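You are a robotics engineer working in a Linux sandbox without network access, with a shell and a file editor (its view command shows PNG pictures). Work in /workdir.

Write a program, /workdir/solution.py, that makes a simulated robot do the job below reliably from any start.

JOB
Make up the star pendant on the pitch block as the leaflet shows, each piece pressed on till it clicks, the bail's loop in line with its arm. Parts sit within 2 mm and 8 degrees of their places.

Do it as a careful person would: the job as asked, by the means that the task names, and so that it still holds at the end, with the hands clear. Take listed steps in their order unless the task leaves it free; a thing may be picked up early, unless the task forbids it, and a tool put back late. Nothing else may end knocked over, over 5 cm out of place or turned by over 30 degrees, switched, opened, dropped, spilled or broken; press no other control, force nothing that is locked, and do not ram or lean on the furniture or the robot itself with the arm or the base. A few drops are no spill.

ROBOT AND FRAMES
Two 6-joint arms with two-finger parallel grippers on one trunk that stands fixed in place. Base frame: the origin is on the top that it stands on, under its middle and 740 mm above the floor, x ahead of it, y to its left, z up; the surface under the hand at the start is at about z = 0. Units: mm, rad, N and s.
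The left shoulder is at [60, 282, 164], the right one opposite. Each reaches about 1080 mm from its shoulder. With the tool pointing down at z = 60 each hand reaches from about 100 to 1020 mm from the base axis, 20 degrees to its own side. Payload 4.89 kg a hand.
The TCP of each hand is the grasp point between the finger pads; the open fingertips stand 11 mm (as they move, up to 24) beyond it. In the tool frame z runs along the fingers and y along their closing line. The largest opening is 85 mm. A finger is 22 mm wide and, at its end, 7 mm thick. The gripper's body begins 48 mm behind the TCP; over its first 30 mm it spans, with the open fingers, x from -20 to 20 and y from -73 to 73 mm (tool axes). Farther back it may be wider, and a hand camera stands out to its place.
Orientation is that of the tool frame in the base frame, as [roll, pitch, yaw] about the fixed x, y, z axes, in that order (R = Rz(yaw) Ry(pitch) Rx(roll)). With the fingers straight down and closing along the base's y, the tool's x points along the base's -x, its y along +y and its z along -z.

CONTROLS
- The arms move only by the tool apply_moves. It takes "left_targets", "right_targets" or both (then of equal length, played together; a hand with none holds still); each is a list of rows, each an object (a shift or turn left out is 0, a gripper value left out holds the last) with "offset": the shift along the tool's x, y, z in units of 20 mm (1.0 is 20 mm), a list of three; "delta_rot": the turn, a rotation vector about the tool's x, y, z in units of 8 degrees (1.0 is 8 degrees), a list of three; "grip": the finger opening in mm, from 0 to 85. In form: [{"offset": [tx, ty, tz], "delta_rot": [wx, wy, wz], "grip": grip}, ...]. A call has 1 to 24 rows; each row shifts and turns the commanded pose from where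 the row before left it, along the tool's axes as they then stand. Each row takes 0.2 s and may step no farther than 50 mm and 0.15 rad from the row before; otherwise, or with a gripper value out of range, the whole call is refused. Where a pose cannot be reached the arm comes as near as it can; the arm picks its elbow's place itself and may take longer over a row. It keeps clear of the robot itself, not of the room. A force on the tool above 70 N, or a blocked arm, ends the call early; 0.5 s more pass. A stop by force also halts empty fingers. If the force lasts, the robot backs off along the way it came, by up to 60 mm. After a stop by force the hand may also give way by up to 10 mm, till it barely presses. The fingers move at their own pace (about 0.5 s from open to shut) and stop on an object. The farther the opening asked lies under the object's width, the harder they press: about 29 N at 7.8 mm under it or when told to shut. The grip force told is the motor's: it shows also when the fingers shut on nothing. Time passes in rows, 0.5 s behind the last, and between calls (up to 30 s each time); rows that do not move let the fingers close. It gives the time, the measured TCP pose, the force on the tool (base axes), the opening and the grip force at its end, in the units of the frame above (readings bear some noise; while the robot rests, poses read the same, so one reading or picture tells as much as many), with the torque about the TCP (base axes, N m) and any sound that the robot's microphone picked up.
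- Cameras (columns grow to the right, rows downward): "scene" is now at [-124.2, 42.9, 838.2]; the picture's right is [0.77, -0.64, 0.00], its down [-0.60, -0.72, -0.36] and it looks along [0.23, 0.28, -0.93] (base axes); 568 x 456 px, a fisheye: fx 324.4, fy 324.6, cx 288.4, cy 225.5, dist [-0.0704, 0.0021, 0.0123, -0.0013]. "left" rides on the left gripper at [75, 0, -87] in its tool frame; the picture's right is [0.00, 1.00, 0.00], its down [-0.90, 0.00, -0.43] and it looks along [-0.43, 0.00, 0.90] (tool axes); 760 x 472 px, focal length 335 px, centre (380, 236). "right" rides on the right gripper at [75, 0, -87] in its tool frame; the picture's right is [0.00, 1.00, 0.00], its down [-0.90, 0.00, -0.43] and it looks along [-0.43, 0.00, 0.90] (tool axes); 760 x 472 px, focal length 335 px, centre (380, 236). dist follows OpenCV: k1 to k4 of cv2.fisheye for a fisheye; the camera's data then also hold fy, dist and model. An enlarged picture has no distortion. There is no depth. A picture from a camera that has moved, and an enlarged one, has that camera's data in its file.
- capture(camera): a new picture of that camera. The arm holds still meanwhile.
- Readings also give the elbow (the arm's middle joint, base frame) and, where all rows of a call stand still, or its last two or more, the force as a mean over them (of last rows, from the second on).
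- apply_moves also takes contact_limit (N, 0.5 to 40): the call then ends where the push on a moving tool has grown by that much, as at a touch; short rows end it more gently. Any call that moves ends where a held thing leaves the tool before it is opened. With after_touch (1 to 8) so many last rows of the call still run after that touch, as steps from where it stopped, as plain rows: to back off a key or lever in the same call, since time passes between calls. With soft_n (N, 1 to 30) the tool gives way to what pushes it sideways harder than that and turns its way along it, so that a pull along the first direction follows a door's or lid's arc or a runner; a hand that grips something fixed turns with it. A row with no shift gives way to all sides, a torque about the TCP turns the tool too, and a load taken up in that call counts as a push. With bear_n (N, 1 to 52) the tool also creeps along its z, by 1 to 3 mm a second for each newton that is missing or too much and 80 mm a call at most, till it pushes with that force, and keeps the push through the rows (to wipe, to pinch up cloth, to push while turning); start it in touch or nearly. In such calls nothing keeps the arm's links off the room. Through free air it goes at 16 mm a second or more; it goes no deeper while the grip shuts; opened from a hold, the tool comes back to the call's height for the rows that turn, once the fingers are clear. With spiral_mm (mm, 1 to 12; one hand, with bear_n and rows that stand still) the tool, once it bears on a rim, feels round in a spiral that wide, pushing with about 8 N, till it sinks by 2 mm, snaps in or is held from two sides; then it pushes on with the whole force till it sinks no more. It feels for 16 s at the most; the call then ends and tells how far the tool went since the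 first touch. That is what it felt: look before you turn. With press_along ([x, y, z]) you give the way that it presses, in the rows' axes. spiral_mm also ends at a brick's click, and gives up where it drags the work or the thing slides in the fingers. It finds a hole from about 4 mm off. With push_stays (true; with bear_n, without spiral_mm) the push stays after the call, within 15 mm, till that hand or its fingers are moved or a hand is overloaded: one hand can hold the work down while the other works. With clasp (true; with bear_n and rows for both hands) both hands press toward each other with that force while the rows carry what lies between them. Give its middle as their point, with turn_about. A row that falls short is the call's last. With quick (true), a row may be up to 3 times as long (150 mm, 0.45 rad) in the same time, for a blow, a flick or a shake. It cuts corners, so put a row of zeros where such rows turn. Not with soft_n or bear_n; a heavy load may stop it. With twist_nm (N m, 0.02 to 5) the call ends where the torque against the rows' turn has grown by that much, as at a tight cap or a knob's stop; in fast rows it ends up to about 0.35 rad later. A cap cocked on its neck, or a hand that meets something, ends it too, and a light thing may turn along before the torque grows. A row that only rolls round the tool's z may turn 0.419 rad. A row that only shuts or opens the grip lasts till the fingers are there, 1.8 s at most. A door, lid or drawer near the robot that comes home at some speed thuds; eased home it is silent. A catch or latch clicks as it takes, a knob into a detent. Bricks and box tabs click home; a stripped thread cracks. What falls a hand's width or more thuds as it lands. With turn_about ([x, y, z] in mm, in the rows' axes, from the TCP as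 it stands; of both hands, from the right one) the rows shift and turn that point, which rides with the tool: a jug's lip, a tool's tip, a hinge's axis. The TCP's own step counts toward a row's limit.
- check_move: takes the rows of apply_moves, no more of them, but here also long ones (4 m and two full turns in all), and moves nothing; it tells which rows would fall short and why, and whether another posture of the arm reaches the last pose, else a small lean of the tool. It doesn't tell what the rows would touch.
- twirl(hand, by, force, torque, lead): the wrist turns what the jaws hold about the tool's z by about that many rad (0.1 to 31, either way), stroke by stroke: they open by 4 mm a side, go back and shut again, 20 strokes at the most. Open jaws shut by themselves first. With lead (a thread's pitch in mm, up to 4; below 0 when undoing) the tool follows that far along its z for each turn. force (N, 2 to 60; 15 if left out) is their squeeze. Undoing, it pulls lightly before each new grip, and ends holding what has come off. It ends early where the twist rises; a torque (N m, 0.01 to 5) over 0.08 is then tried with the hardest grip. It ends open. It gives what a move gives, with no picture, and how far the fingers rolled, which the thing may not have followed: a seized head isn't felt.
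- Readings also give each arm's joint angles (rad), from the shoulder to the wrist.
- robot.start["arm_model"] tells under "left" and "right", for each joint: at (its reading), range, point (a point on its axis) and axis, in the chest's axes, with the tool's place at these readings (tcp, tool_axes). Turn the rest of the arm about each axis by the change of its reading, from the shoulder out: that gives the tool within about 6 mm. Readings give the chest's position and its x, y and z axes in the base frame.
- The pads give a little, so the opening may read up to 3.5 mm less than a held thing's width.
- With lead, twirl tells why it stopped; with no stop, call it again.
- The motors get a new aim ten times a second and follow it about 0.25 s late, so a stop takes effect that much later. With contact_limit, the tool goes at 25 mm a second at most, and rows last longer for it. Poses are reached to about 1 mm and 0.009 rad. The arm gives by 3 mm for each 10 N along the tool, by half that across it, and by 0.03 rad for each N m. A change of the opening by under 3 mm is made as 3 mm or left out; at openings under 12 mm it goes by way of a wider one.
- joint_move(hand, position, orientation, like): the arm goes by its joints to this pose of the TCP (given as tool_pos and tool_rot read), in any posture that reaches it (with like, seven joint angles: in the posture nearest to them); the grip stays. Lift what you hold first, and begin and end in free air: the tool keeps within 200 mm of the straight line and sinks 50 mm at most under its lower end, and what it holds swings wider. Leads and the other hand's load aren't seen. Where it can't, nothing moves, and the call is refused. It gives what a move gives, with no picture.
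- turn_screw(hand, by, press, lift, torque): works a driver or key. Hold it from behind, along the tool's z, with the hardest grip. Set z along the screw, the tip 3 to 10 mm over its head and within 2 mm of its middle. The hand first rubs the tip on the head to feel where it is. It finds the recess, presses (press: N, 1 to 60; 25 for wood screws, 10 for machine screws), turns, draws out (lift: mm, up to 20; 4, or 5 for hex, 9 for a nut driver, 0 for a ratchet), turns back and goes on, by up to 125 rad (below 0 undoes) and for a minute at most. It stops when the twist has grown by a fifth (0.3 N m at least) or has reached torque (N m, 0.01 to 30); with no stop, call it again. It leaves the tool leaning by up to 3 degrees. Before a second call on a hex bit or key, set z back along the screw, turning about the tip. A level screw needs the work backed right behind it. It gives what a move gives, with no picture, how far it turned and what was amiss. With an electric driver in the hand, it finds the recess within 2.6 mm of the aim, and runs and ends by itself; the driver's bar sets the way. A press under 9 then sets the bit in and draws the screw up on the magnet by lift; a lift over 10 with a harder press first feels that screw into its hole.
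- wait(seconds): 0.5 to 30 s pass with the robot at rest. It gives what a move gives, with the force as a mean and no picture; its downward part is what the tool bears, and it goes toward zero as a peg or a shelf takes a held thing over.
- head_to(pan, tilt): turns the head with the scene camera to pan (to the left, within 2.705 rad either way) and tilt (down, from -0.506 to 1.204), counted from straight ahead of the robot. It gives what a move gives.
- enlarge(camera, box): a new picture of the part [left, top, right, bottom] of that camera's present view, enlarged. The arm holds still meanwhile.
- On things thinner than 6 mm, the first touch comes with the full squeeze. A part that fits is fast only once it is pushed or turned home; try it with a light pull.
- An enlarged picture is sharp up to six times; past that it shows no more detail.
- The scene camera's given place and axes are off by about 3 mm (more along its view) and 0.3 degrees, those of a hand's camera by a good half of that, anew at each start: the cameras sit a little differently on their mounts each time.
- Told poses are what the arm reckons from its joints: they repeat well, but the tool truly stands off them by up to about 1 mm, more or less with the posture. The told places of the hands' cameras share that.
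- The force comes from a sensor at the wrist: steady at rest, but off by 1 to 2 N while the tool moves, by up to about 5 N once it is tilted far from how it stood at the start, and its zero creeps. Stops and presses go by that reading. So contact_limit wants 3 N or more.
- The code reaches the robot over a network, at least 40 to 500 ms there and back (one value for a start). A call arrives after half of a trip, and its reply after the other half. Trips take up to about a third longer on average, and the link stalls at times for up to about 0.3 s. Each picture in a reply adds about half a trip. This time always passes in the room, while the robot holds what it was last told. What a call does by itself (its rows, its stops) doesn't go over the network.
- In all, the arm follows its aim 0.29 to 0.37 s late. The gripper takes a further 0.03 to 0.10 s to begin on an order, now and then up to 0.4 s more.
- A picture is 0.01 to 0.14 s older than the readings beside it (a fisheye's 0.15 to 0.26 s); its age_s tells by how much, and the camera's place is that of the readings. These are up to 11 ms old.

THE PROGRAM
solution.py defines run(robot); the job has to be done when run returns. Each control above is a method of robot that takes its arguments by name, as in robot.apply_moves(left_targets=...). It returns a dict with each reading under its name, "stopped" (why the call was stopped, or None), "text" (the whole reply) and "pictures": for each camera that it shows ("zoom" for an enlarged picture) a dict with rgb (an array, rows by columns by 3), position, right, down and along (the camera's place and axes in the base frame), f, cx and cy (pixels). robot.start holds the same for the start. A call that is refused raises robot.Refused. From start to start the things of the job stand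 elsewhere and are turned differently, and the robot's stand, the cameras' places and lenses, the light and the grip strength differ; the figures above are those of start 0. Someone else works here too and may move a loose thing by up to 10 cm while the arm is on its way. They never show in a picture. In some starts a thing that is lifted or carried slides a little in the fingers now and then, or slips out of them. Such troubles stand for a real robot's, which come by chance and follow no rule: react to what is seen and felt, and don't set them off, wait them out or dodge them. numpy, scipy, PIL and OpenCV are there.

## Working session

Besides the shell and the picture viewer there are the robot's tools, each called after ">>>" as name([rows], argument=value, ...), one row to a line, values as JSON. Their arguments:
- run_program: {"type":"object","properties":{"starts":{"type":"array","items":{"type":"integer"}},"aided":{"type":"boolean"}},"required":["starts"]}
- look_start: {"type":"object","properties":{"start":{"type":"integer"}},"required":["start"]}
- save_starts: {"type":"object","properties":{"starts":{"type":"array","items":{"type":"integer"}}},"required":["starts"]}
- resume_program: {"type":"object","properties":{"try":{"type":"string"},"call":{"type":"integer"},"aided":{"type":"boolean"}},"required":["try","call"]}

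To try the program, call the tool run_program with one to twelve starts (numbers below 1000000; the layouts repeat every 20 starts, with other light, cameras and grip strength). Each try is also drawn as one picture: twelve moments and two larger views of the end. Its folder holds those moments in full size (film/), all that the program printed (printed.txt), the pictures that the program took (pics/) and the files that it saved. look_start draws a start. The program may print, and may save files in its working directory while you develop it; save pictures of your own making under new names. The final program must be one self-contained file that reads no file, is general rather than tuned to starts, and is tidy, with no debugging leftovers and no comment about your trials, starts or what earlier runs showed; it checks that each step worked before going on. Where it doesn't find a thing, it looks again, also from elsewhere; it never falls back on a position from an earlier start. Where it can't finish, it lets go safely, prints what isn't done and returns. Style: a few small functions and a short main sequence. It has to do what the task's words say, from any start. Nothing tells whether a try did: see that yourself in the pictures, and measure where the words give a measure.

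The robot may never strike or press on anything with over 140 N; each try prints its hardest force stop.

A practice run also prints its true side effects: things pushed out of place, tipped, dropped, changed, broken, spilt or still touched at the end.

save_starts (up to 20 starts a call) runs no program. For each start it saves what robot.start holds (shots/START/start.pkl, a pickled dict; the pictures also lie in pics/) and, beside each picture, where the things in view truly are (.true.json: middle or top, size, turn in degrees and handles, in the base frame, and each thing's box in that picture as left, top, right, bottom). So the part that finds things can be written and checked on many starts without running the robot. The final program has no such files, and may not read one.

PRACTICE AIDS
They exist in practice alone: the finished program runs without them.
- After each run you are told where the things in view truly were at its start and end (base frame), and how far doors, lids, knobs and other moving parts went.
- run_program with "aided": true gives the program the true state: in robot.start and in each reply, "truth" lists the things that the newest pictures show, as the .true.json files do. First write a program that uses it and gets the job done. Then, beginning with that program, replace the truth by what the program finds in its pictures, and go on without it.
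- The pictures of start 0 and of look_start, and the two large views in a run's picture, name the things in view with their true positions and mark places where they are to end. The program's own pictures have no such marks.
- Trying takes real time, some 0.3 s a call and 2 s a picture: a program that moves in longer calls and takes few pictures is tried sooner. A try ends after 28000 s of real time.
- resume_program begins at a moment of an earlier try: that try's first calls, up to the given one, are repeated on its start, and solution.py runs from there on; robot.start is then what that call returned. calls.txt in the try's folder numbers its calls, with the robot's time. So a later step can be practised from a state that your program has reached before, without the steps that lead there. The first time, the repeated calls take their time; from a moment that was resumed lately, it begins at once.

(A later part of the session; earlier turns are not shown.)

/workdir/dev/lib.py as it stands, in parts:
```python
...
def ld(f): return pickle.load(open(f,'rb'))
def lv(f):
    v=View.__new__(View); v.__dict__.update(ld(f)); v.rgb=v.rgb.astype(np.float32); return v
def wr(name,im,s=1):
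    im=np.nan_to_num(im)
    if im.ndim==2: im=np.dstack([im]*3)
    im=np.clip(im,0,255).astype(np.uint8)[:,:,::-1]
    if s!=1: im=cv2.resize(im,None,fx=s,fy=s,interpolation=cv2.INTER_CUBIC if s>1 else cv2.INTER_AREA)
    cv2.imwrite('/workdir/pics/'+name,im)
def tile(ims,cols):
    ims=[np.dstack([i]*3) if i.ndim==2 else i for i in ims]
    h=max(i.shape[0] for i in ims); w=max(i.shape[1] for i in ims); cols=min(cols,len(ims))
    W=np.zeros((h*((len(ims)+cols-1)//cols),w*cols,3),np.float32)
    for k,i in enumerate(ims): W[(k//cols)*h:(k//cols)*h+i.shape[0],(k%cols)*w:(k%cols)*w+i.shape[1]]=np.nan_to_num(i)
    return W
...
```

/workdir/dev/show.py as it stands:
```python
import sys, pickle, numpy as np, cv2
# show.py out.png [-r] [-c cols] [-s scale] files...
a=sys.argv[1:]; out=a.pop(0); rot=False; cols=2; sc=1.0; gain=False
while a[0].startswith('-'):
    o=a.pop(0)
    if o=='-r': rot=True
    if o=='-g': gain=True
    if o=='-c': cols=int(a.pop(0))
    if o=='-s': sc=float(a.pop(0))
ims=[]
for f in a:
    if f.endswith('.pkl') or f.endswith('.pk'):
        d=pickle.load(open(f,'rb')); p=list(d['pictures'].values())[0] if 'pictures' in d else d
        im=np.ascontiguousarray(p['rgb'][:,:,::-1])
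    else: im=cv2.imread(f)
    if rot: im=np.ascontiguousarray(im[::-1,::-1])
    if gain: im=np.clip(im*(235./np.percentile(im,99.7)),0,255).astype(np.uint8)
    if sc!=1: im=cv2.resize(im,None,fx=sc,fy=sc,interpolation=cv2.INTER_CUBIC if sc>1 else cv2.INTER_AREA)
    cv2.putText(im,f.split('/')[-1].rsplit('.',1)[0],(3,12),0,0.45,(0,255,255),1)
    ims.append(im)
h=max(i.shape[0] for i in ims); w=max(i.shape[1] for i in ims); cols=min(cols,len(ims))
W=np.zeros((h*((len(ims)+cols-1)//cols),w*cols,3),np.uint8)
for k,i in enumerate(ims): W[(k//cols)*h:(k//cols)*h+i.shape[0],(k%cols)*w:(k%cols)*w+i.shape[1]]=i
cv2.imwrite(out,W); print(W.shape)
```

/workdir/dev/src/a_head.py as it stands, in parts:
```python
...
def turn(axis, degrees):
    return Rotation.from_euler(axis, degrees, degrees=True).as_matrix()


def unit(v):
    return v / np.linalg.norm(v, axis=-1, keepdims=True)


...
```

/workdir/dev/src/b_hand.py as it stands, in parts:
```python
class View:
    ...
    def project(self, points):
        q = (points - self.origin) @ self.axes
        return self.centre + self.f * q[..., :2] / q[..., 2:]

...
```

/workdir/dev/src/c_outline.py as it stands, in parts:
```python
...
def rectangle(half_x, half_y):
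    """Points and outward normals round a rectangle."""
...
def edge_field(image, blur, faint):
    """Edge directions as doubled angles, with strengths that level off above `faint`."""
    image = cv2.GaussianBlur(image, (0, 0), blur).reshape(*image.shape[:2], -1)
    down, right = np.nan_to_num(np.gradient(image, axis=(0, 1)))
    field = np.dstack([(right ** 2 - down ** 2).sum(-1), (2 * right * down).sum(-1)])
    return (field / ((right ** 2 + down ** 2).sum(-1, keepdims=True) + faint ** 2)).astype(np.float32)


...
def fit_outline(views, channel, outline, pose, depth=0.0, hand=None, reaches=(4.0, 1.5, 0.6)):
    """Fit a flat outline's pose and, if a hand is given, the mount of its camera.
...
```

>>> run_program(starts=[1,3,7,12,13,16,18,9], aided=true)

```text
start 1: the program ran to its end; ended at 214 s after 98 calls; force stops 0; side effects: none; picture: runs/014_start1/film.png
truly, at the start (base frame, mm): pitch block middle [303.0, 115.0, 12.0], turned -83.0 degrees; big silver star middle [300.0, 307.0, 17.0], turned -90.0 degrees; leaflet middle [543.0, 162.0, 133.0], turned -78.0 degrees; plate tray middle [301.0, 307.0, 7.0], turned -90.0 degrees; stone tray middle [303.0, -75.0, 7.0], turned -90.0 degrees
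truly, at the end (base frame, mm): pitch block middle [303.0, 115.0, 12.0], turned -83.0 degrees; big silver star middle [300.0, 307.0, 17.0], turned -90.0 degrees; amethyst middle [362.0, -21.0, 15.0], turned -33.0 degrees; garnet setting middle [314.0, -54.0, 12.0], turned 81.0 degrees; garnet setting middle [216.0, 2.0, 6.0], turned -84.0 degrees; turquoise setting middle [242.0, -134.0, 12.0], turned 116.0 degrees; turquoise setting middle [274.0, -93.0, 12.0], turned 86.0 degrees; moonstone setting middle [212.0, -28.0, 5.0], turned -164.0 degrees; drilled silver ball middle [283.0, -80.0, 11.0], turned 111.0 degrees; drilled silver ball middle [357.0, -179.0, 4.0], turned -176.0 degrees; drilled silver ball middle [363.0, -85.0, 10.0], turned 158.0 degrees; drilled silver ball middle [274.0, -137.0, 10.0], turned -69.0 degrees; bail middle [277.0, -42.0, 9.0], turned 128.0 degrees; stone tray middle [303.0, -75.0, 7.0], turned -90.0 degrees; leaflet middle [543.0, 162.0, 133.0], turned -78.0 degrees; plate tray middle [301.0, 307.0, 7.0], turned -90.0 degrees
[0.85 0.92 0.86 0.64] [303.27 115.93  23.5  -84.  ] [298.64 308.53  14.3  -90.  ] [300.96 -74.87   6.   -90.  ] [432.24 231.13   0.    12.  ]
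[304.77 114.83  23.05 -83.18] 0.9012027491408935 [-0.66  0.06  2.58  0.11 -0.   -0.11]
[300.21 -75.37  -5.65 -89.74] 0.6232227488151659

start 3: the program ran to its end; ended at 197 s after 98 calls; force stops 0; side effects: none; picture: runs/014_start3/film.png
truly, at the start (base frame, mm): pitch block middle [298.0, 38.0, 12.0], turned -95.0 degrees; big silver star middle [307.0, 196.0, 17.0], turned -90.0 degrees; leaflet middle [538.0, 89.0, 133.0], turned -81.0 degrees
truly, at the end (base frame, mm): pitch block middle [298.0, 38.0, 12.0], turned -95.0 degrees; big silver star middle [307.0, 196.0, 17.0], turned -90.0 degrees; amethyst middle [269.0, -253.0, 15.0], turned 21.0 degrees; garnet setting middle [314.0, -60.0, 6.0], turned 141.0 degrees; garnet setting middle [303.0, -154.0, 12.0], turned -90.0 degrees; turquoise setting middle [395.0, -222.0, 6.0], turned -22.0 degrees; turquoise setting middle [380.0, -276.0, 6.0], turned -135.0 degrees; moonstone setting middle [221.0, -95.0, 5.0], turned 26.0 degrees; drilled silver ball middle [387.0, -74.0, 4.0], turned -75.0 degrees; drilled silver ball middle [250.0, -206.0, 10.0], turned -121.0 degrees; drilled silver ball middle [345.0, -196.0, 10.0], turned -90.0 degrees; drilled silver ball middle [383.0, -103.0, 4.0], turned -84.0 degrees; bail middle [261.0, -154.0, 16.0], turned -90.0 degrees; stone tray middle [303.0, -175.0, 7.0], turned -90.0 degrees; plate tray middle [308.0, 196.0, 7.0], turned -90.0 degrees; leaflet middle [538.0, 89.0, 133.0], turned -81.0 degrees
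[0.86 0.93 0.85 0.66] [300.2   35.79  23.5  -96.  ] [308.15 194.2   14.3  -90.  ] [ 301.45 -178.39    6.    -90.  ] [445.31  70.02   0.     9.  ]
[301.48  36.73  23.28 -95.6 ] 0.884020618556701 [-0.84  0.43  1.87 -0.08  0.27  0.31]
[ 302.13 -176.93    2.57  -90.11] 0.46445497630331756

start 7: the program ran to its end; ended at 172 s after 92 calls; force stops 0; side effects: none; picture: runs/014_start7/film.png
truly, at the start (base frame, mm): pitch block middle [269.0, 104.0, 12.0], turned -93.0 degrees; big silver star middle [262.0, 272.0, 17.0], turned -84.0 degrees; leaflet middle [491.0, 36.0, 133.0], turned -97.0 degrees; plate tray middle [263.0, 273.0, 7.0], turned -84.0 degrees
truly, at the end (base frame, mm): pitch block middle [269.0, 104.0, 12.0], turned -93.0 degrees; big silver star middle [262.0, 272.0, 17.0], turned -84.0 degrees; amethyst middle [295.0, -167.0, 15.0], turned -159.0 degrees; garnet setting middle [255.0, -24.0, 6.0], turned -87.0 degrees; garnet setting middle [253.0, -54.0, 12.0], turned -151.0 degrees; turquoise setting middle [336.0, -205.0, 6.0], turned -127.0 degrees; turquoise setting middle [253.0, -188.0, 12.0], turned -90.0 degrees; moonstone setting middle [225.0, -65.0, 11.0], turned 8.0 degrees; drilled silver ball middle [335.0, -123.0, 4.0], turned 49.0 degrees; drilled silver ball middle [376.0, -20.0, 5.0], turned 11.0 degrees; drilled silver ball middle [289.0, -21.0, 4.0], turned -155.0 degrees; drilled silver ball middle [317.0, -23.0, 4.0], turned -33.0 degrees; bail middle [263.0, -95.0, 9.0], turned -177.0 degrees; stone tray middle [253.0, -125.0, 7.0], turned -90.0 degrees; leaflet middle [491.0, 36.0, 133.0], turned -97.0 degrees; plate tray middle [263.0, 273.0, 7.0], turned -84.0 degrees
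[0.81 0.94 0.9  0.65] [271.04 105.09  23.5  -93.  ] [262.81 274.29  14.3  -84.  ] [ 250.74 -127.1     6.    -90.  ] [396.42  49.3    0.    -7.  ]
[270.03 103.15  22.8  -92.61] 0.8466494845360825 [-0.42 -0.03  2.99  0.19 -0.29  0.12]
[ 248.82 -127.76    1.05  -90.09] 0.5402843601895735

start 12: the program ran to its end; ended at 196 s after 97 calls; force stops 0; side effects: none; picture: runs/014_start12/film.png
truly, at the start (base frame, mm): pitch block middle [318.0, 154.0, 12.0], turned -92.0 degrees; big silver star middle [297.0, 355.0, 17.0], turned -111.0 degrees; amethyst middle [211.0, -204.0, 9.0], turned -79.0 degrees; turquoise setting middle [351.0, -25.0, 12.0], turned 61.0 degrees; drilled silver ball middle [351.0, 12.0, 10.0], turned 106.0 degrees; drilled silver ball middle [392.0, -188.0, 4.0], turned -24.0 degrees; leaflet middle [546.0, 2.0, 133.0], turned -80.0 degrees; plate tray middle [298.0, 354.0, 7.0], turned -111.0 degrees; stone tray middle [311.0, -70.0, 7.0], turned -89.0 degrees
truly, at the end (base frame, mm): pitch block middle [318.0, 154.0, 12.0], turned -92.0 degrees; big silver star middle [297.0, 355.0, 17.0], turned -111.0 degrees; amethyst middle [211.0, -204.0, 9.0], turned -79.0 degrees; garnet setting middle [219.0, 18.0, 6.0], turned 109.0 degrees; garnet setting middle [220.0, -56.0, 6.0], turned -29.0 degrees; turquoise setting middle [282.0, -103.0, 12.0], turned 85.0 degrees; turquoise setting middle [351.0, -25.0, 12.0], turned 61.0 degrees; moonstone setting middle [312.0, -55.0, 11.0], turned -164.0 degrees; drilled silver ball middle [351.0, 12.0, 10.0], turned 106.0 degrees; drilled silver ball middle [248.0, -94.0, 10.0], turned 100.0 degrees; drilled silver ball middle [392.0, -188.0, 4.0], turned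 -24.0 degrees; drilled silver ball middle [319.0, -148.0, 10.0], turned 127.0 degrees; bail middle [304.0, -31.0, 9.0], turned 91.0 degrees; stone tray middle [311.0, -70.0, 7.0], turned -89.0 degrees; leaflet middle [546.0, 2.0, 133.0], turned -80.0 degrees; plate tray middle [298.0, 354.0, 7.0], turned -111.0 degrees
[0.84 0.93 0.86 0.7 ] [317.86 155.25  23.5  -93.  ] [ 297.04  355.04   14.3  -111.  ] [308.36 -73.37   6.   -90.  ] [452.24 -13.97   0.    10.  ]
[320.5  154.3   23.49 -92.3 ] 0.9033505154639175 [ 0.79  0.11  0.55 -0.15 -0.01 -0.1 ]
[308.74 -71.93   2.51 -89.37] 0.48578199052132703

start 13: the program ran to its end; ended at 210 s after 96 calls; force stops 0; side effects: none; picture: runs/014_start13/film.png
truly, at the start (base frame, mm): pitch block middle [267.0, 124.0, 12.0], turned -99.0 degrees; big silver star middle [271.0, 309.0, 17.0], turned -88.0 degrees; leaflet middle [491.0, 65.0, 133.0], turned -97.0 degrees; plate tray middle [272.0, 309.0, 7.0], turned -88.0 degrees; stone tray middle [253.0, -75.0, 7.0], turned -90.0 degrees
truly, at the end (base frame, mm): pitch block middle [267.0, 124.0, 12.0], turned -99.0 degrees; big silver star middle [271.0, 309.0, 17.0], turned -88.0 degrees; amethyst middle [278.0, -74.0, 15.0], turned 26.0 degrees; garnet setting middle [253.0, -12.0, 12.0], turned -90.0 degrees; garnet setting middle [159.0, 11.0, 6.0], turned 47.0 degrees; turquoise setting middle [270.0, -121.0, 12.0], turned 72.0 degrees; turquoise setting middle [286.0, 6.0, 12.0], turned -17.0 degrees; moonstone setting middle [227.0, -7.0, 11.0], turned 81.0 degrees; drilled silver ball middle [269.0, -175.0, 4.0], turned -43.0 degrees; drilled silver ball middle [168.0, -95.0, 4.0], turned -4.0 degrees; drilled silver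 ball middle [194.0, -159.0, 10.0], turned -65.0 degrees; drilled silver ball middle [306.0, -147.0, 10.0], turned -128.0 degrees; bail middle [158.0, -49.0, 3.0], turned 52.0 degrees; stone tray middle [253.0, -75.0, 7.0], turned -90.0 degrees; leaflet middle [491.0, 65.0, 133.0], turned -97.0 degrees; plate tray middle [272.0, 309.0, 7.0], turned -88.0 degrees
[0.85 0.92 0.89 0.79] [268.6  122.61  23.5  -99.  ] [272.99 308.03  14.3  -87.  ] [250.13 -69.95   6.   -90.  ] [395.82  72.26   0.    -7.  ]
[269.13 124.93  22.47 -98.84] 0.8960481099656358 [ 0.76 -0.77 -0.02 -0.17  0.04  0.08]
[250.41 -71.     1.71 -90.15] 0.580568720379147

start 16: the program ran to its end; ended at 216 s after 97 calls; force stops 0; side effects: none; picture: runs/014_start16/film.png
truly, at the start (base frame, mm): pitch block middle [318.0, 146.0, 12.0], turned -97.0 degrees; big silver star middle [297.0, 337.0, 17.0], turned -89.0 degrees; amethyst middle [180.0, -124.0, 9.0], turned -164.0 degrees; leaflet middle [527.0, 108.0, 133.0], turned -88.0 degrees; stone tray middle [303.0, -75.0, 7.0], turned -90.0 degrees; plate tray middle [298.0, 337.0, 7.0], turned -89.0 degrees
truly, at the end (base frame, mm): pitch block middle [318.0, 146.0, 12.0], turned -97.0 degrees; big silver star middle [297.0, 337.0, 17.0], turned -89.0 degrees; amethyst middle [180.0, -124.0, 9.0], turned -164.0 degrees; garnet setting middle [270.0, -33.0, 12.0], turned 52.0 degrees; garnet setting middle [255.0, -63.0, 12.0], turned 172.0 degrees; turquoise setting middle [243.0, -156.0, 12.0], turned -130.0 degrees; moonstone setting middle [255.0, 26.0, 5.0], turned 2.0 degrees; drilled silver ball middle [326.0, -103.0, 10.0], turned -104.0 degrees; drilled silver ball middle [282.0, -143.0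, 10.0], turned 113.0 degrees; drilled silver ball middle [332.0, -129.0, 10.0], turned -160.0 degrees; drilled silver ball middle [259.0, -98.0, 10.0], turned -124.0 degrees; bail middle [221.0, 0.0, 3.0], turned 11.0 degrees; stone tray middle [303.0, -75.0, 7.0], turned -90.0 degrees; leaflet middle [527.0, 108.0, 133.0], turned -88.0 degrees; plate tray middle [298.0, 337.0, 7.0], turned -89.0 degrees
[0.83 0.88 0.88 0.67] [317.09 147.41  23.5  -96.  ] [296.29 338.26  14.3  -90.  ] [300.42 -79.3    6.   -90.  ] [431.71 113.33   0.     2.  ]
[319.26 145.64  23.3  -96.63] 0.9024914089347079 [ 1.79  1.6   1.92  0.26 -0.27 -0.12]
[299.83 -79.12   6.   -89.78] 0.45023696682464454

start 18: the program ran to its end; ended at 210 s after 96 calls; force stops 0; side effects: none; picture: runs/014_start18/film.png
truly, at the start (base frame, mm): pitch block middle [305.0, 152.0, 12.0], turned -89.0 degrees; big silver star middle [299.0, 311.0, 17.0], turned -88.0 degrees; amethyst middle [263.0, -115.0, 15.0], turned -90.0 degrees; turquoise setting middle [399.0, -78.0, 6.0], turned 5.0 degrees; leaflet middle [543.0, 65.0, 133.0], turned -98.0 degrees; plate tray middle [300.0, 311.0, 7.0], turned -88.0 degrees; stone tray middle [303.0, -75.0, 7.0], turned -90.0 degrees
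truly, at the end (base frame, mm): pitch block middle [305.0, 152.0, 12.0], turned -89.0 degrees; big silver star middle [299.0, 311.0, 17.0], turned -88.0 degrees; amethyst middle [293.0, -110.0, 15.0], turned -89.0 degrees; garnet setting middle [248.0, -64.0, 12.0], turned 165.0 degrees; garnet setting middle [303.0, -54.0, 12.0], turned -90.0 degrees; turquoise setting middle [293.0, -156.0, 12.0], turned -59.0 degrees; turquoise setting middle [399.0, -78.0, 6.0], turned 5.0 degrees; moonstone setting middle [274.0, -9.0, 11.0], turned 173.0 degrees; drilled silver ball middle [323.0, -105.0, 10.0], turned -97.0 degrees; drilled silver ball middle [355.0, -137.0, 10.0], turned -69.0 degrees; drilled silver ball middle [220.0, -75.0, 4.0], turned 91.0 degrees; drilled silver ball middle [249.0, -153.0, 10.0], turned 49.0 degrees; bail middle [315.0, 27.0, 3.0], turned 1.0 degrees; stone tray middle [303.0, -75.0, 7.0], turned -90.0 degrees; leaflet middle [543.0, 65.0, 133.0], turned -98.0 degrees; plate tray middle [300.0, 311.0, 7.0], turned -88.0 degrees
[0.86 0.94 0.9  0.6 ] [305.69 152.3   23.5  -90.  ] [297.49 308.88  14.3  -87.  ] [299.84 -78.13   6.   -90.  ] [447.33  80.26   0.    -8.  ]
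[308.24 152.38  22.8  -89.1 ] 0.825171821305842 [ 0.07  1.32 -2.41 -0.16  0.08  0.12]
[301.11 -77.17   2.26 -89.99] 0.5545023696682464

start 9: the program ran to its end; ended at 194 s after 96 calls; force stops 0; side effects: none; picture: runs/014_start9/film.png
truly, at the start (base frame, mm): pitch block middle [303.0, 151.0, 12.0], turned -93.0 degrees; big silver star middle [298.0, 344.0, 17.0], turned -113.0 degrees; drilled silver ball middle [387.0, -17.0, 4.0], turned -117.0 degrees; drilled silver ball middle [353.0, -41.0, 10.0], turned -128.0 degrees; leaflet middle [534.0, 56.0, 133.0], turned -94.0 degrees; plate tray middle [298.0, 344.0, 7.0], turned -113.0 degrees; stone tray middle [303.0, -75.0, 7.0], turned -90.0 degrees
truly, at the end (base frame, mm): pitch block middle [263.0, 107.0, 12.0], turned -86.0 degrees; big silver star middle [298.0, 344.0, 17.0], turned -113.0 degrees; amethyst middle [267.0, -132.0, 15.0], turned 11.0 degrees; garnet setting middle [303.0, -12.0, 12.0], turned -90.0 degrees; garnet setting middle [214.0, -56.0, 6.0], turned -135.0 degrees; turquoise setting middle [330.0, -124.0, 12.0], turned -134.0 degrees; turquoise setting middle [342.0, -176.0, 6.0], turned 89.0 degrees; moonstone setting middle [241.0, -30.0, 11.0], turned -179.0 degrees; drilled silver ball middle [316.0, -67.0, 10.0], turned 114.0 degrees; drilled silver ball middle [387.0, -17.0, 4.0], turned -117.0 degrees; drilled silver ball middle [375.0, -180.0, 4.0], turned -76.0 degrees; drilled silver ball middle [353.0, -41.0, 10.0], turned -128.0 degrees; bail middle [226.0, 28.0, 3.0], turned 102.0 degrees; stone tray middle [303.0, -75.0, 7.0], turned -90.0 degrees; leaflet middle [534.0, 56.0, 133.0], turned -94.0 degrees; plate tray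 middle [298.0, 344.0, 7.0], turned -113.0 degrees
[0.84 0.95 0.89 0.63] [305.62 151.06  23.5  -93.  ] [ 299.21  341.86   14.3  -114.  ] [301.55 -79.35   6.   -90.  ] [440.04  61.05   0.    -4.  ]
[304.25 151.5   22.62 -92.54] 0.7568728522336771 [ 0.05 -1.47  0.73 -0.01  0.3  -0.14]
[299.78 -76.63   0.91 -89.74] 0.5995260663507109
```

```bash
cd /workdir/dev; python show.py ../pics/a.png -r -c 2 ../runs/014_start1/over.pk ../runs/014_start18/over.pk ../runs/014_start1/tray1.pk ../runs/014_start16/tray0.pk
```

```text
(944, 1520, 3)
```

View /workdir/pics/a.png

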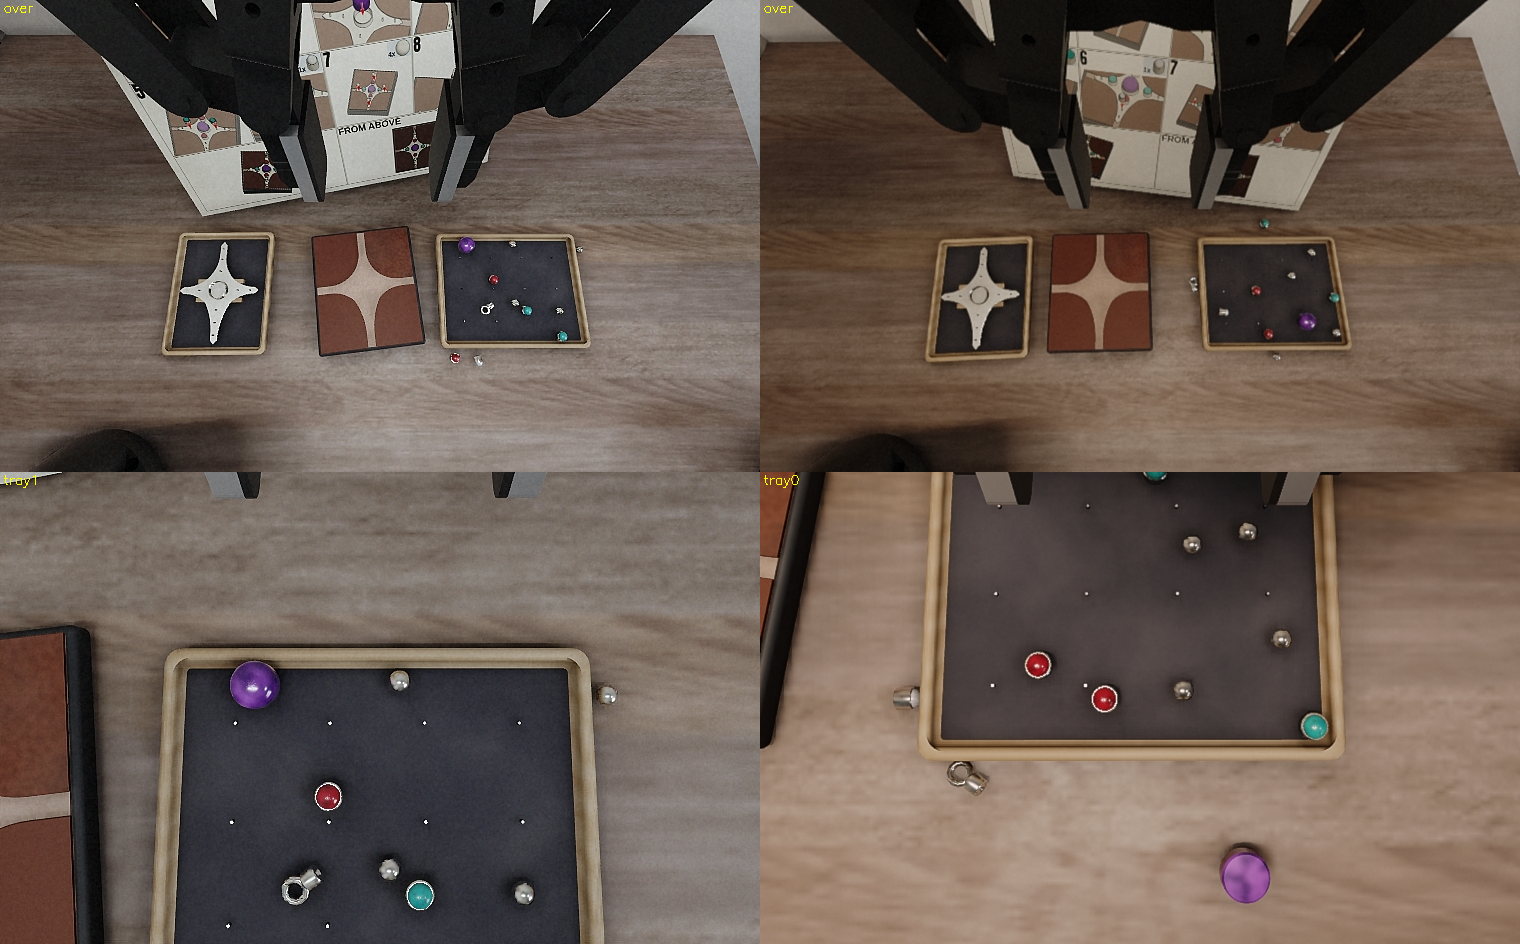

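```bash
cd /workdir/dev; cat > t8.py <<'E'
from lib import *
ims=[]
for k in (1,7,13):
    I=ld(f'../runs/014_start{k}/info.pk'); vs=[lv(f'../runs/014_start{k}/tray{j}.pk') for j in (0,1)]
    for hx,hy in ((86,66),(86.5,66.5),(87,67),(85.5,65.5)):
        t=I['tray'].copy(); t[2]=6
        t,q=fit_outline(vs,darkness,rectangle(hx,hy),t,reaches=(6,2,1)); print(k,hx,t,round(q,2))
I=ld('../runs/014_start16/info.pk')
for i,(t,y) in enumerate(I['info']): print(i,t['name'],t['centre'],t['tilt'],y)
E
python t8.py
```

```text
1 86 [302.27 -75.21   6.06 -89.89] 0.55
1 86.5 [302.4  -75.19   3.9  -89.88] 0.56
1 87 [302.81 -75.18   1.96 -89.92] 0.48
1 85.5 [301.79 -75.21   8.02 -89.89] 0.49
7 86 [ 251.73 -125.59    3.35  -90.06] 0.65
7 86.5 [ 252.06 -125.57    1.28  -90.  ] 0.5
7 87 [ 252.52 -125.56   -0.66  -90.02] 0.5
7 85.5 [ 251.84 -125.61    5.64  -89.93] 0.47
13 86 [253.19 -73.6    4.32 -90.1 ] 0.61
13 86.5 [253.36 -73.6    1.97 -90.05] 0.45
13 87 [252.55 -73.64   0.08 -90.11] 0.46
13 85.5 [253.55 -73.56   6.28 -90.09] 0.47
0 amethyst [180.0, -124.0, 9.0] 180 [np.int64(-75), np.int64(30), np.int64(135)]
1 garnet setting [270.0, -33.0, 12.0] 0 [np.int64(-75), np.int64(30)]
2 garnet setting [255.0, -63.0, 12.0] 0 [np.int64(-75), np.int64(30)]
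3 turquoise setting [362.0, -86.0, 12.0] 0 [np.int64(-75), np.int64(30)]
4 turquoise setting [243.0, -156.0, 12.0] 0 [np.int64(-75), np.int64(30)]
5 moonstone setting [255.0, 26.0, 5.0] 90 [np.int64(-75), np.int64(30), np.int64(150)]
6 drilled silver ball [326.0, -103.0, 10.0] 0 [np.int64(-75), np.int64(30), np.int64(135)]
7 drilled silver ball [282.0, -143.0, 10.0] 0 [np.int64(-75), np.int64(30), np.int64(135)]
8 drilled silver ball [332.0, -129.0, 10.0] 0 [np.int64(-75), np.int64(30), np.int64(135)]
9 drilled silver ball [259.0, -98.0, 10.0] 0 [np.int64(-30), np.int64(165)]
10 bail [221.0, 0.0, 3.0] 101 [np.int64(-105), np.int64(0), np.int64(105)]
```

```bash
cd /workdir/dev; cat > t9.py <<'E'
from lib import *
ims=[]
def crop(k,i,j,r=150):
    v=lv(f'../runs/014_start{k}/p{i}_{j}.pk'); im=v.rgb[236-r:236+r,380-r:380+r][::-1,::-1].copy()
    im=im*(235/np.percentile(im,99.8)); im=cv2.resize(im,None,fx=.66,fy=.66,interpolation=cv2.INTER_AREA); cv2.putText(im,f'{k}:{i}_{j}',(2,12),0,.4,(255,255,0),1); return im
for k in (1,7,16,3,12,9):
    I=ld(f'../runs/014_start{k}/info.pk')
    for i,(t,y) in enumerate(I['info']):
        if (t['tilt'] and k in(1,16)) or (t['tilt'] and 'ball' in t['name']) or (k==3 and t['name']=='bail') or (k==16 and i in(4,6)) or (k==7 and 'ball' in t['name']) or (k==9 and t['name']=='bail'):
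            print(k,i,t['name'],t['centre'],t['yaw'],t['tilt'],np.array(y))
            ims+=[crop(k,i,j) for j in range(len(y))]
wr('a.png',tile(ims,8))
E
python t9.py
```

```text
1 5 moonstone setting [212.0, -28.0, 5.0] -164.0 90 [-75  30 135]
1 6 drilled silver ball [283.0, -80.0, 11.0] 111.0 85 [-75  30 135]
1 10 bail [277.0, -42.0, 9.0] 128.0 101 [-75  30 135]
7 5 drilled silver ball [335.0, -123.0, 4.0] 49.0 0 [-60  75]
7 6 drilled silver ball [289.0, -21.0, 4.0] -155.0 0 [-75  30 135]
7 7 drilled silver ball [317.0, -23.0, 4.0] -33.0 0 [-90  15 165]
7 10 drilled silver ball [376.0, -20.0, 5.0] 11.0 85 [0]
16 0 amethyst [180.0, -124.0, 9.0] -164.0 180 [-75  30 135]
16 4 turquoise setting [243.0, -156.0, 12.0] -130.0 0 [-75  30]
16 5 moonstone setting [255.0, 26.0, 5.0] 2.0 90 [-75  30 150]
16 6 drilled silver ball [326.0, -103.0, 10.0] -104.0 0 [-75  30 135]
16 10 bail [221.0, 0.0, 3.0] 11.0 101 [-105    0  105]
3 7 bail [261.0, -154.0, 16.0] -90.0 0 [-75  30 135]
9 10 bail [226.0, 28.0, 3.0] 102.0 101 [-75  30 165]
```

View /workdir/pics/a.png

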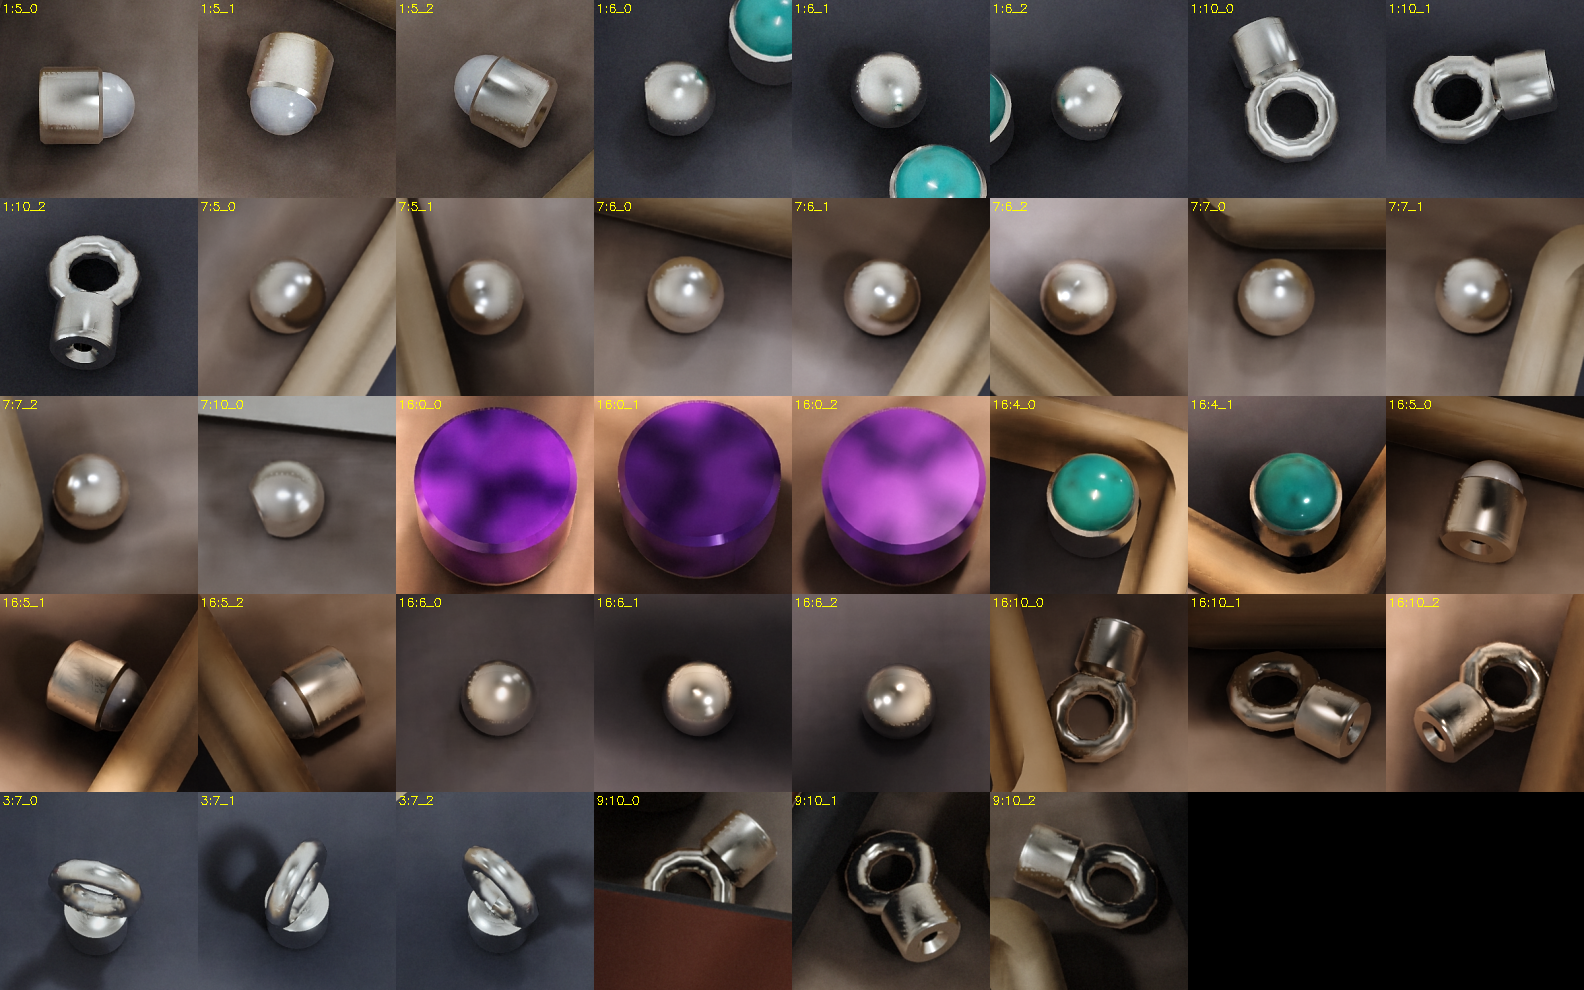

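```bash
cd /workdir/dev; cat > src/e_shapes.py <<'E'
def lathe(profile, metal):
    """Surface points of a turned part: rows of place, normal and whether it is polished metal."""
    rows = []
    for a, b in zip(np.array(profile, float)[:-1], np.array(profile, float)[1:]):
        outward, upward = unit(b - a)[::-1] * [1, -1]
        for r, z in np.linspace(a, b, int(np.linalg.norm(b - a) / 0.12) + 1, endpoint=False):
            angles = np.linspace(0, 2 * np.pi, int(r * 50) + 1, endpoint=False)
            x, y = np.cos(angles), np.sin(angles)
            rows.append(np.column_stack([r * x, r * y, z + 0 * x, outward * x, outward * y, upward + 0 * x, metal + 0 * x]))
    return np.vstack(rows).astype(np.float32)


def arc(radius, height, z, start=0, end=90, middle=0):
    angles = np.radians(np.linspace(start, end, 25))
    return list(zip(middle + radius * np.cos(angles), z + height * np.sin(angles)))


def cup(radius, height, top=0):
    return lathe(BORE + [(radius - 0.5, 0), (radius, 0.5), (radius, height - 0.4), (radius - 0.4, height), (top, height)], 1)


def loop():
    ring = lathe(arc(1.5, 1.5, 0, -180, 180, 4.7), 1)
    return ring[:, [2, 1, 0, 5, 4, 3, 6]] + np.float32([0, 0, 12.6, 0, 0, 0, 0])


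BORE = [(0, 4), (1.15, 4), (1.15, 1), (2.15, 0)]
SETTING = np.vstack([cup(6, 8, 5.2), lathe(arc(5.2, 4.2, 8), 0)])
SHAPES = {
    "amethyst": lathe([(0, 0), (9.4, 0), (10.3, 0.9)] + arc(10.3, 6, 11), 0),
    "garnet": SETTING,
    "turquoise": SETTING,
    "moonstone": np.vstack([cup(5, 8, 4.25), lathe(arc(4.25, 4.25, 8), 0)]),
    "ball": lathe(BORE + arc(5, 5, 4, -53.1), 1),
    "bail": np.vstack([cup(4.2, 7.5), loop()]),
}
RESTS = {"amethyst": (0, 90, 180), "ball": (0, 60, 90, 120, 150, 180), "bail": (0, 101)}


def lean(heading, tip):
    """Axes of a piece that is tipped by `tip` degrees toward `heading`."""
    return turn("z", heading) @ turn("y", tip)


def sketch(view, shape, base, axes):
    """The edges that a piece would show in the halved picture, and the corner of that patch."""
    normals = shape[:, 3:6] @ axes.T
    eye = unit(view.origin - base)
    front = normals @ eye > -0.1
    points, normals, metal = shape[front, :3] @ axes.T + base, normals[front], shape[front, 6]
    facing = normals @ eye
    shade = 0.3 * facing + metal * (0.2 + 0.5 * (2 * facing * normals[:, 2] > eye[2])) + (1 - metal) * 1.4
    pixels = np.rint((view.project(points) - 0.5) / 2).astype(int)
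    corner = pixels.min(0) - 4
    image = np.zeros(pixels.max(0)[::-1] - corner[::-1] + 5, np.float32)
    order = np.argsort(points @ eye)
    image[tuple((pixels[order] - corner).T[::-1])] = shade[order]
    return edge_field(image, 0.8, 0.1), corner


def match(views, kind, poses, shifts):
    """The best of these poses (base, axes) under the best shift: its score, its index and the shift."""
    best = -np.inf, 0, None
    fields = [edge_field(np.log(view.rgb + 15).reshape(236, 2, 380, 2, 3).mean((1, 3)), 0.8, 0.04) for view in views]
    moves = [(view.project(poses[0][0] + shifts) - view.project(poses[0][0])) / 2 for view in views]
    for index, (base, axes) in enumerate(poses):
        total = 0
        for view, field, move in zip(views, fields, moves):
            pattern, corner = sketch(view, SHAPES[kind], base, axes)
            scores = cv2.matchTemplate(field, pattern, cv2.TM_CCORR) - 0.3 * np.linalg.norm(pattern, axis=-1).sum()
            total = total + cv2.remap(scores, (move + corner).astype(np.float32), None, cv2.INTER_CUBIC, borderValue=-999)
        if total.max() / len(views) > best[0]:
            best = total.max() / len(views), index, shifts.reshape(-1, 3)[total.argmax()]
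    return best


def shifts_within(side, up, step):
    across, upward = np.arange(-side, side + 1e-6, step), np.arange(-up, up + 1e-6, step)
    return np.stack(np.meshgrid(across, across, upward), -1).reshape(len(across), -1, 3)


def resting(kind, heading, tip, spot):
    """The pose of a piece that lies on the floor at `spot`."""
    axes = lean(heading, tip)
    points = SHAPES[kind][:, :3] @ axes.T
    return spot - [*(points.min(0) + points.max(0))[:2] / 2, points[:, 2].min()], axes


def fit_piece(views, kind, spot, tips=None):
    """How a piece of this kind would lie near `spot`: score, base, heading and tip."""
    rests = [(heading, tip) for tip in tips or RESTS.get(kind, (0, 90))
             for heading in (range(0, 360, 15) if 0 < tip < 180 else range(0, 180, 15) if kind == "bail" else [0])]
    _, index, shift = match(views, kind, [resting(kind, *rest, spot) for rest in rests], shifts_within(7, 1.5, 0.25))
    heading, tip = rests[index]
    headings = heading + np.arange(-9, 10, 1.5) if 0 < tip < 180 or kind == "bail" else [0]
    poses = [resting(kind, heading, tip, spot + shift) for heading in headings]
    score, index, shift = match(views, kind, poses, shifts_within(0.8, 0.8, 0.05))
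    return score, poses[index][0] + shift, headings[index], tip


E
cat >> lib.py <<'E'
KIND={'amethyst':'amethyst','garnet setting':'garnet','turquoise setting':'turquoise','moonstone setting':'moonstone','drilled silver ball':'ball','bail':'bail'}
def cases(ks=(1,3,7,12,13,16,18,9)):
    for k in ks:
        I=ld(f'/workdir/runs/014_start{k}/info.pk')
        for i,(t,y) in enumerate(I['info']):
            yield k,i,t,[lv(f'/workdir/runs/014_start{k}/p{i}_{j}.pk') for j in range(len(y))]
E
cat > t10.py <<'E'
from lib import *
import time
cv2.setNumThreads(1)
for k,i,t,vs in cases(map(int,sys.argv[1:])):
    kind=KIND[t['name']]; c=np.array(t['centre']); spot=np.r_[c[:2],6. if t['foot_top_z'][0]>2 else 0.]; t0=time.time()
    s=f"{k}:{i} {kind[:4]} v{len(vs)} t{t['tilt']}"
    sc,base,h,tip=fit_piece(vs,kind,spot)
    b0,_=resting(kind,h,tip,spot)
    s+=f" -> {sc:.0f} tip {tip} d {np.round(base-b0,1)}"
    if tip or kind=='bail': s+=f" dh {(h-t['yaw']+180)%360-180:.0f}"
    other=[x for x in RESTS.get(kind,(0,90)) if (x==0)!=(tip==0)]
    s+=f" alt {fit_piece(vs,kind,spot,other)[0]:.0f}"
    if kind in('moonstone','ball','bail'): s+=' '+' '.join(f"{o[:4]} {fit_piece(vs,o,spot)[0]:.0f}" for o in ('moonstone','ball','bail') if o!=kind)
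    print(s,f'{time.time()-t0:.0f}s',flush=True)
E
(OMP_NUM_THREADS=1 python t10.py 1 16 > /tmp/o1 & OMP_NUM_THREADS=1 python t10.py 7 3 > /tmp/o2; wait); cat /tmp/o1 /tmp/o2
```

```text
1:0 amet v3 t0 -> 645 tip 0 d [-0.7 -0.3 -0.8] alt 121 3s
1:1 garn v2 t0 -> 592 tip 0 d [-0.1 -0.5 -0.4] alt 128 1s
1:2 garn v2 t0 -> 576 tip 0 d [-0.3 -0.2 -0.1] alt 111 1s
1:3 turq v2 t0 -> 593 tip 0 d [-0.2 -0.2 -0.3] alt 132 1s
1:4 turq v2 t0 -> 602 tip 0 d [-0.2 -0.3  0.3] alt 93 1s
1:5 moon v3 t90 -> 330 tip 90 d [ 0.8  0.9 -0.3] dh -1 alt 35 ball 53 bail -34 6s
1:6 ball v3 t85 -> 199 tip 60 d [ 0.8 -0.3 -1.2] dh 98 alt 192 moon 184 bail -45 6s
1:7 ball v3 t0 -> 189 tip 0 d [ 0.  -0.6 -1.3] alt 199 moon 112 bail -16 9s
1:8 ball v3 t0 -> 234 tip 60 d [-0.2 -0.5 -1.6] dh 172 alt 221 moon 177 bail 3 6s
1:9 ball v3 t0 -> 235 tip 60 d [-0.1 -0.3 -1.8] dh 30 alt 224 moon 201 bail -13 6s
1:10 bail v3 t101 -> 699 tip 101 d [ 0.1 -1.5 -0.6] dh -0 alt -78 moon 214 ball 169 7s
16:0 amet v3 t180 -> 653 tip 180 d [ 0.1 -0.3 -0.7] dh 164 alt 408 2s
16:1 garn v2 t0 -> 591 tip 0 d [-0.4 -0.5 -0.4] alt 121 1s
16:2 garn v2 t0 -> 594 tip 0 d [-0.3 -0.5 -0.7] alt 113 1s
16:3 turq v2 t0 -> 600 tip 0 d [-0.1 -0.5 -0.8] alt 116 1s
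16:4 turq v2 t0 -> 586 tip 0 d [-0.1 -0.7 -0.7] alt 154 1s
16:5 moon v3 t90 -> 252 tip 90 d [ 0.2  0.  -0.7] dh -90 alt 46 ball 28 bail -75 6s
16:6 ball v3 t0 -> 196 tip 0 d [-0.1 -0.5 -1.3] alt 203 moon 180 bail 17 9s
16:7 ball v3 t0 -> 187 tip 0 d [-0.1 -0.3 -0.9] alt 204 moon 212 bail -2 9s
16:8 ball v3 t0 -> 198 tip 0 d [-0.2 -0.7 -1.1] alt 207 moon 188 bail 21 10s
16:9 ball v2 t0 -> 192 tip 0 d [-0.4 -0.8 -1.2] alt 193 moon 166 bail 60 7s
16:10 bail v3 t101 -> 496 tip 101 d [-1.2 -1.3 -1.1] dh 48 alt -64 moon 178 ball 145 6s
7:0 amet v3 t0 -> 698 tip 0 d [-0.9 -0.7 -2.2] alt 114 3s
7:1 garn v2 t0 -> 599 tip 0 d [-1.  -0.6 -1.9] alt 107 1s
7:2 garn v2 t0 -> 603 tip 0 d [-1.  -0.7 -2. ] alt 114 1s
7:3 turq v2 t0 -> 606 tip 0 d [-1.1 -0.5 -1.5] alt 112 1s
7:4 moon v3 t90 -> 386 tip 90 d [-2.  -1.8 -1.6] dh 49 alt 47 ball 23 bail -78 6s
7:5 ball v2 t0 -> 162 tip 0 d [-0.8 -0.5 -2.2] alt 122 moon 121 bail -17 6s
7:6 ball v3 t0 -> 202 tip 0 d [-1.  -0.8 -2.2] alt 162 moon 82 bail 27 9s
7:7 ball v3 t0 -> 171 tip 0 d [-0.9 -0.5 -2. ] alt 163 moon 96 bail 75 9s
7:8 bail v3 t101 -> 773 tip 101 d [-0.3 -0.8 -1.8] dh 0 alt -99 moon 184 ball 169 6s
7:9 turq v2 t0 -> 534 tip 0 d [-0.9 -0.6 -1.5] alt 105 1s
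7:10 ball v1 t85 -> 195 tip 90 d [-2.9 -0.5  0.3] dh -120 alt 176 moon 224 bail 79 2s
3:0 amet v3 t0 -> 658 tip 0 d [ 1.4 -0.6 -0.9] alt 208 3s
3:1 garn v2 t0 -> 549 tip 0 d [ 1.1 -0.4 -0.8] alt 134 1s
3:2 garn v2 t0 -> 592 tip 0 d [ 1.2 -0.7 -0.6] alt 109 1s
3:3 turq v2 t0 -> 560 tip 0 d [ 0.8 -0.6 -0.7] alt 99 1s
3:4 moon v3 t90 -> 281 tip 90 d [ 0.  -1.5 -0.5] dh 2 alt 59 ball 44 bail -73 7s
3:5 ball v3 t0 -> 240 tip 60 d [ 1.3 -0.5 -1.9] dh -131 alt 216 moon 201 bail 21 6s
3:6 ball v3 t0 -> 236 tip 0 d [ 1.1 -0.6 -1. ] alt 231 moon 191 bail 24 9s
3:7 bail v3 t0 -> 367 tip 0 d [ 1.3 -0.7 -0.9] dh -180 alt -147 moon -12 ball 8 7s
3:8 turq v2 t0 -> 512 tip 0 d [ 1.3 -0.4 -0.6] alt 85 1s
3:9 ball v3 t0 -> 193 tip 0 d [ 1.6 -0.7 -0.9] alt 206 moon 129 bail 1 10s
3:10 ball v3 t0 -> 162 tip 60 d [ 1.4 -0.3 -1.8] dh 80 alt 152 moon 139 bail 10 7s
```

```bash
cd /workdir/dev; cat > t11.py <<'E'
from lib import *
def col(f):
    h=(np.arctan2(f[...,1],f[...,0])/np.pi*180)%360
    return cv2.cvtColor(np.dstack([h,0*h+1,np.linalg.norm(f,axis=-1)]).astype(np.float32),cv2.COLOR_HSV2RGB)*255
ims=[]
for k,i,t,vs in cases((1,7,16)):
    if (k,i) not in ((1,6),(1,8),(7,6),(16,7)): continue
    kind='ball'; c=np.array(t['centre']); spot=np.r_[c[:2],6. if t['foot_top_z'][0]>2 else 0.]
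    sc,base,h,tip=fit_piece(vs,kind,spot,[90] if t['tilt'] else [0]); print(k,i,h,t['yaw'])
    for v in vs:
        f=edge_field(np.log(v.rgb + 15).reshape(236, 2, 380, 2, 3).mean((1, 3)), 0.8, 0.04)
        p,c=sketch(v,SHAPES[kind],base,lean(h,tip)); H,W=p.shape[:2]
        im=v.rgb[2*c[1]:2*(c[1]+H),2*c[0]:2*(c[0]+W)]; im=im*250/np.percentile(im,99)
        for a in (im,col(f[c[1]:c[1]+H,c[0]:c[0]+W]),col(p)): ims.append(cv2.resize(a,(176,176),interpolation=cv2.INTER_NEAREST))
wr('a.png',tile(ims,9))
E
python t11.py
```

```text
1 6 202.5 111.0
1 8 0 158.0
7 6 0 -155.0
16 7 0 113.0
```

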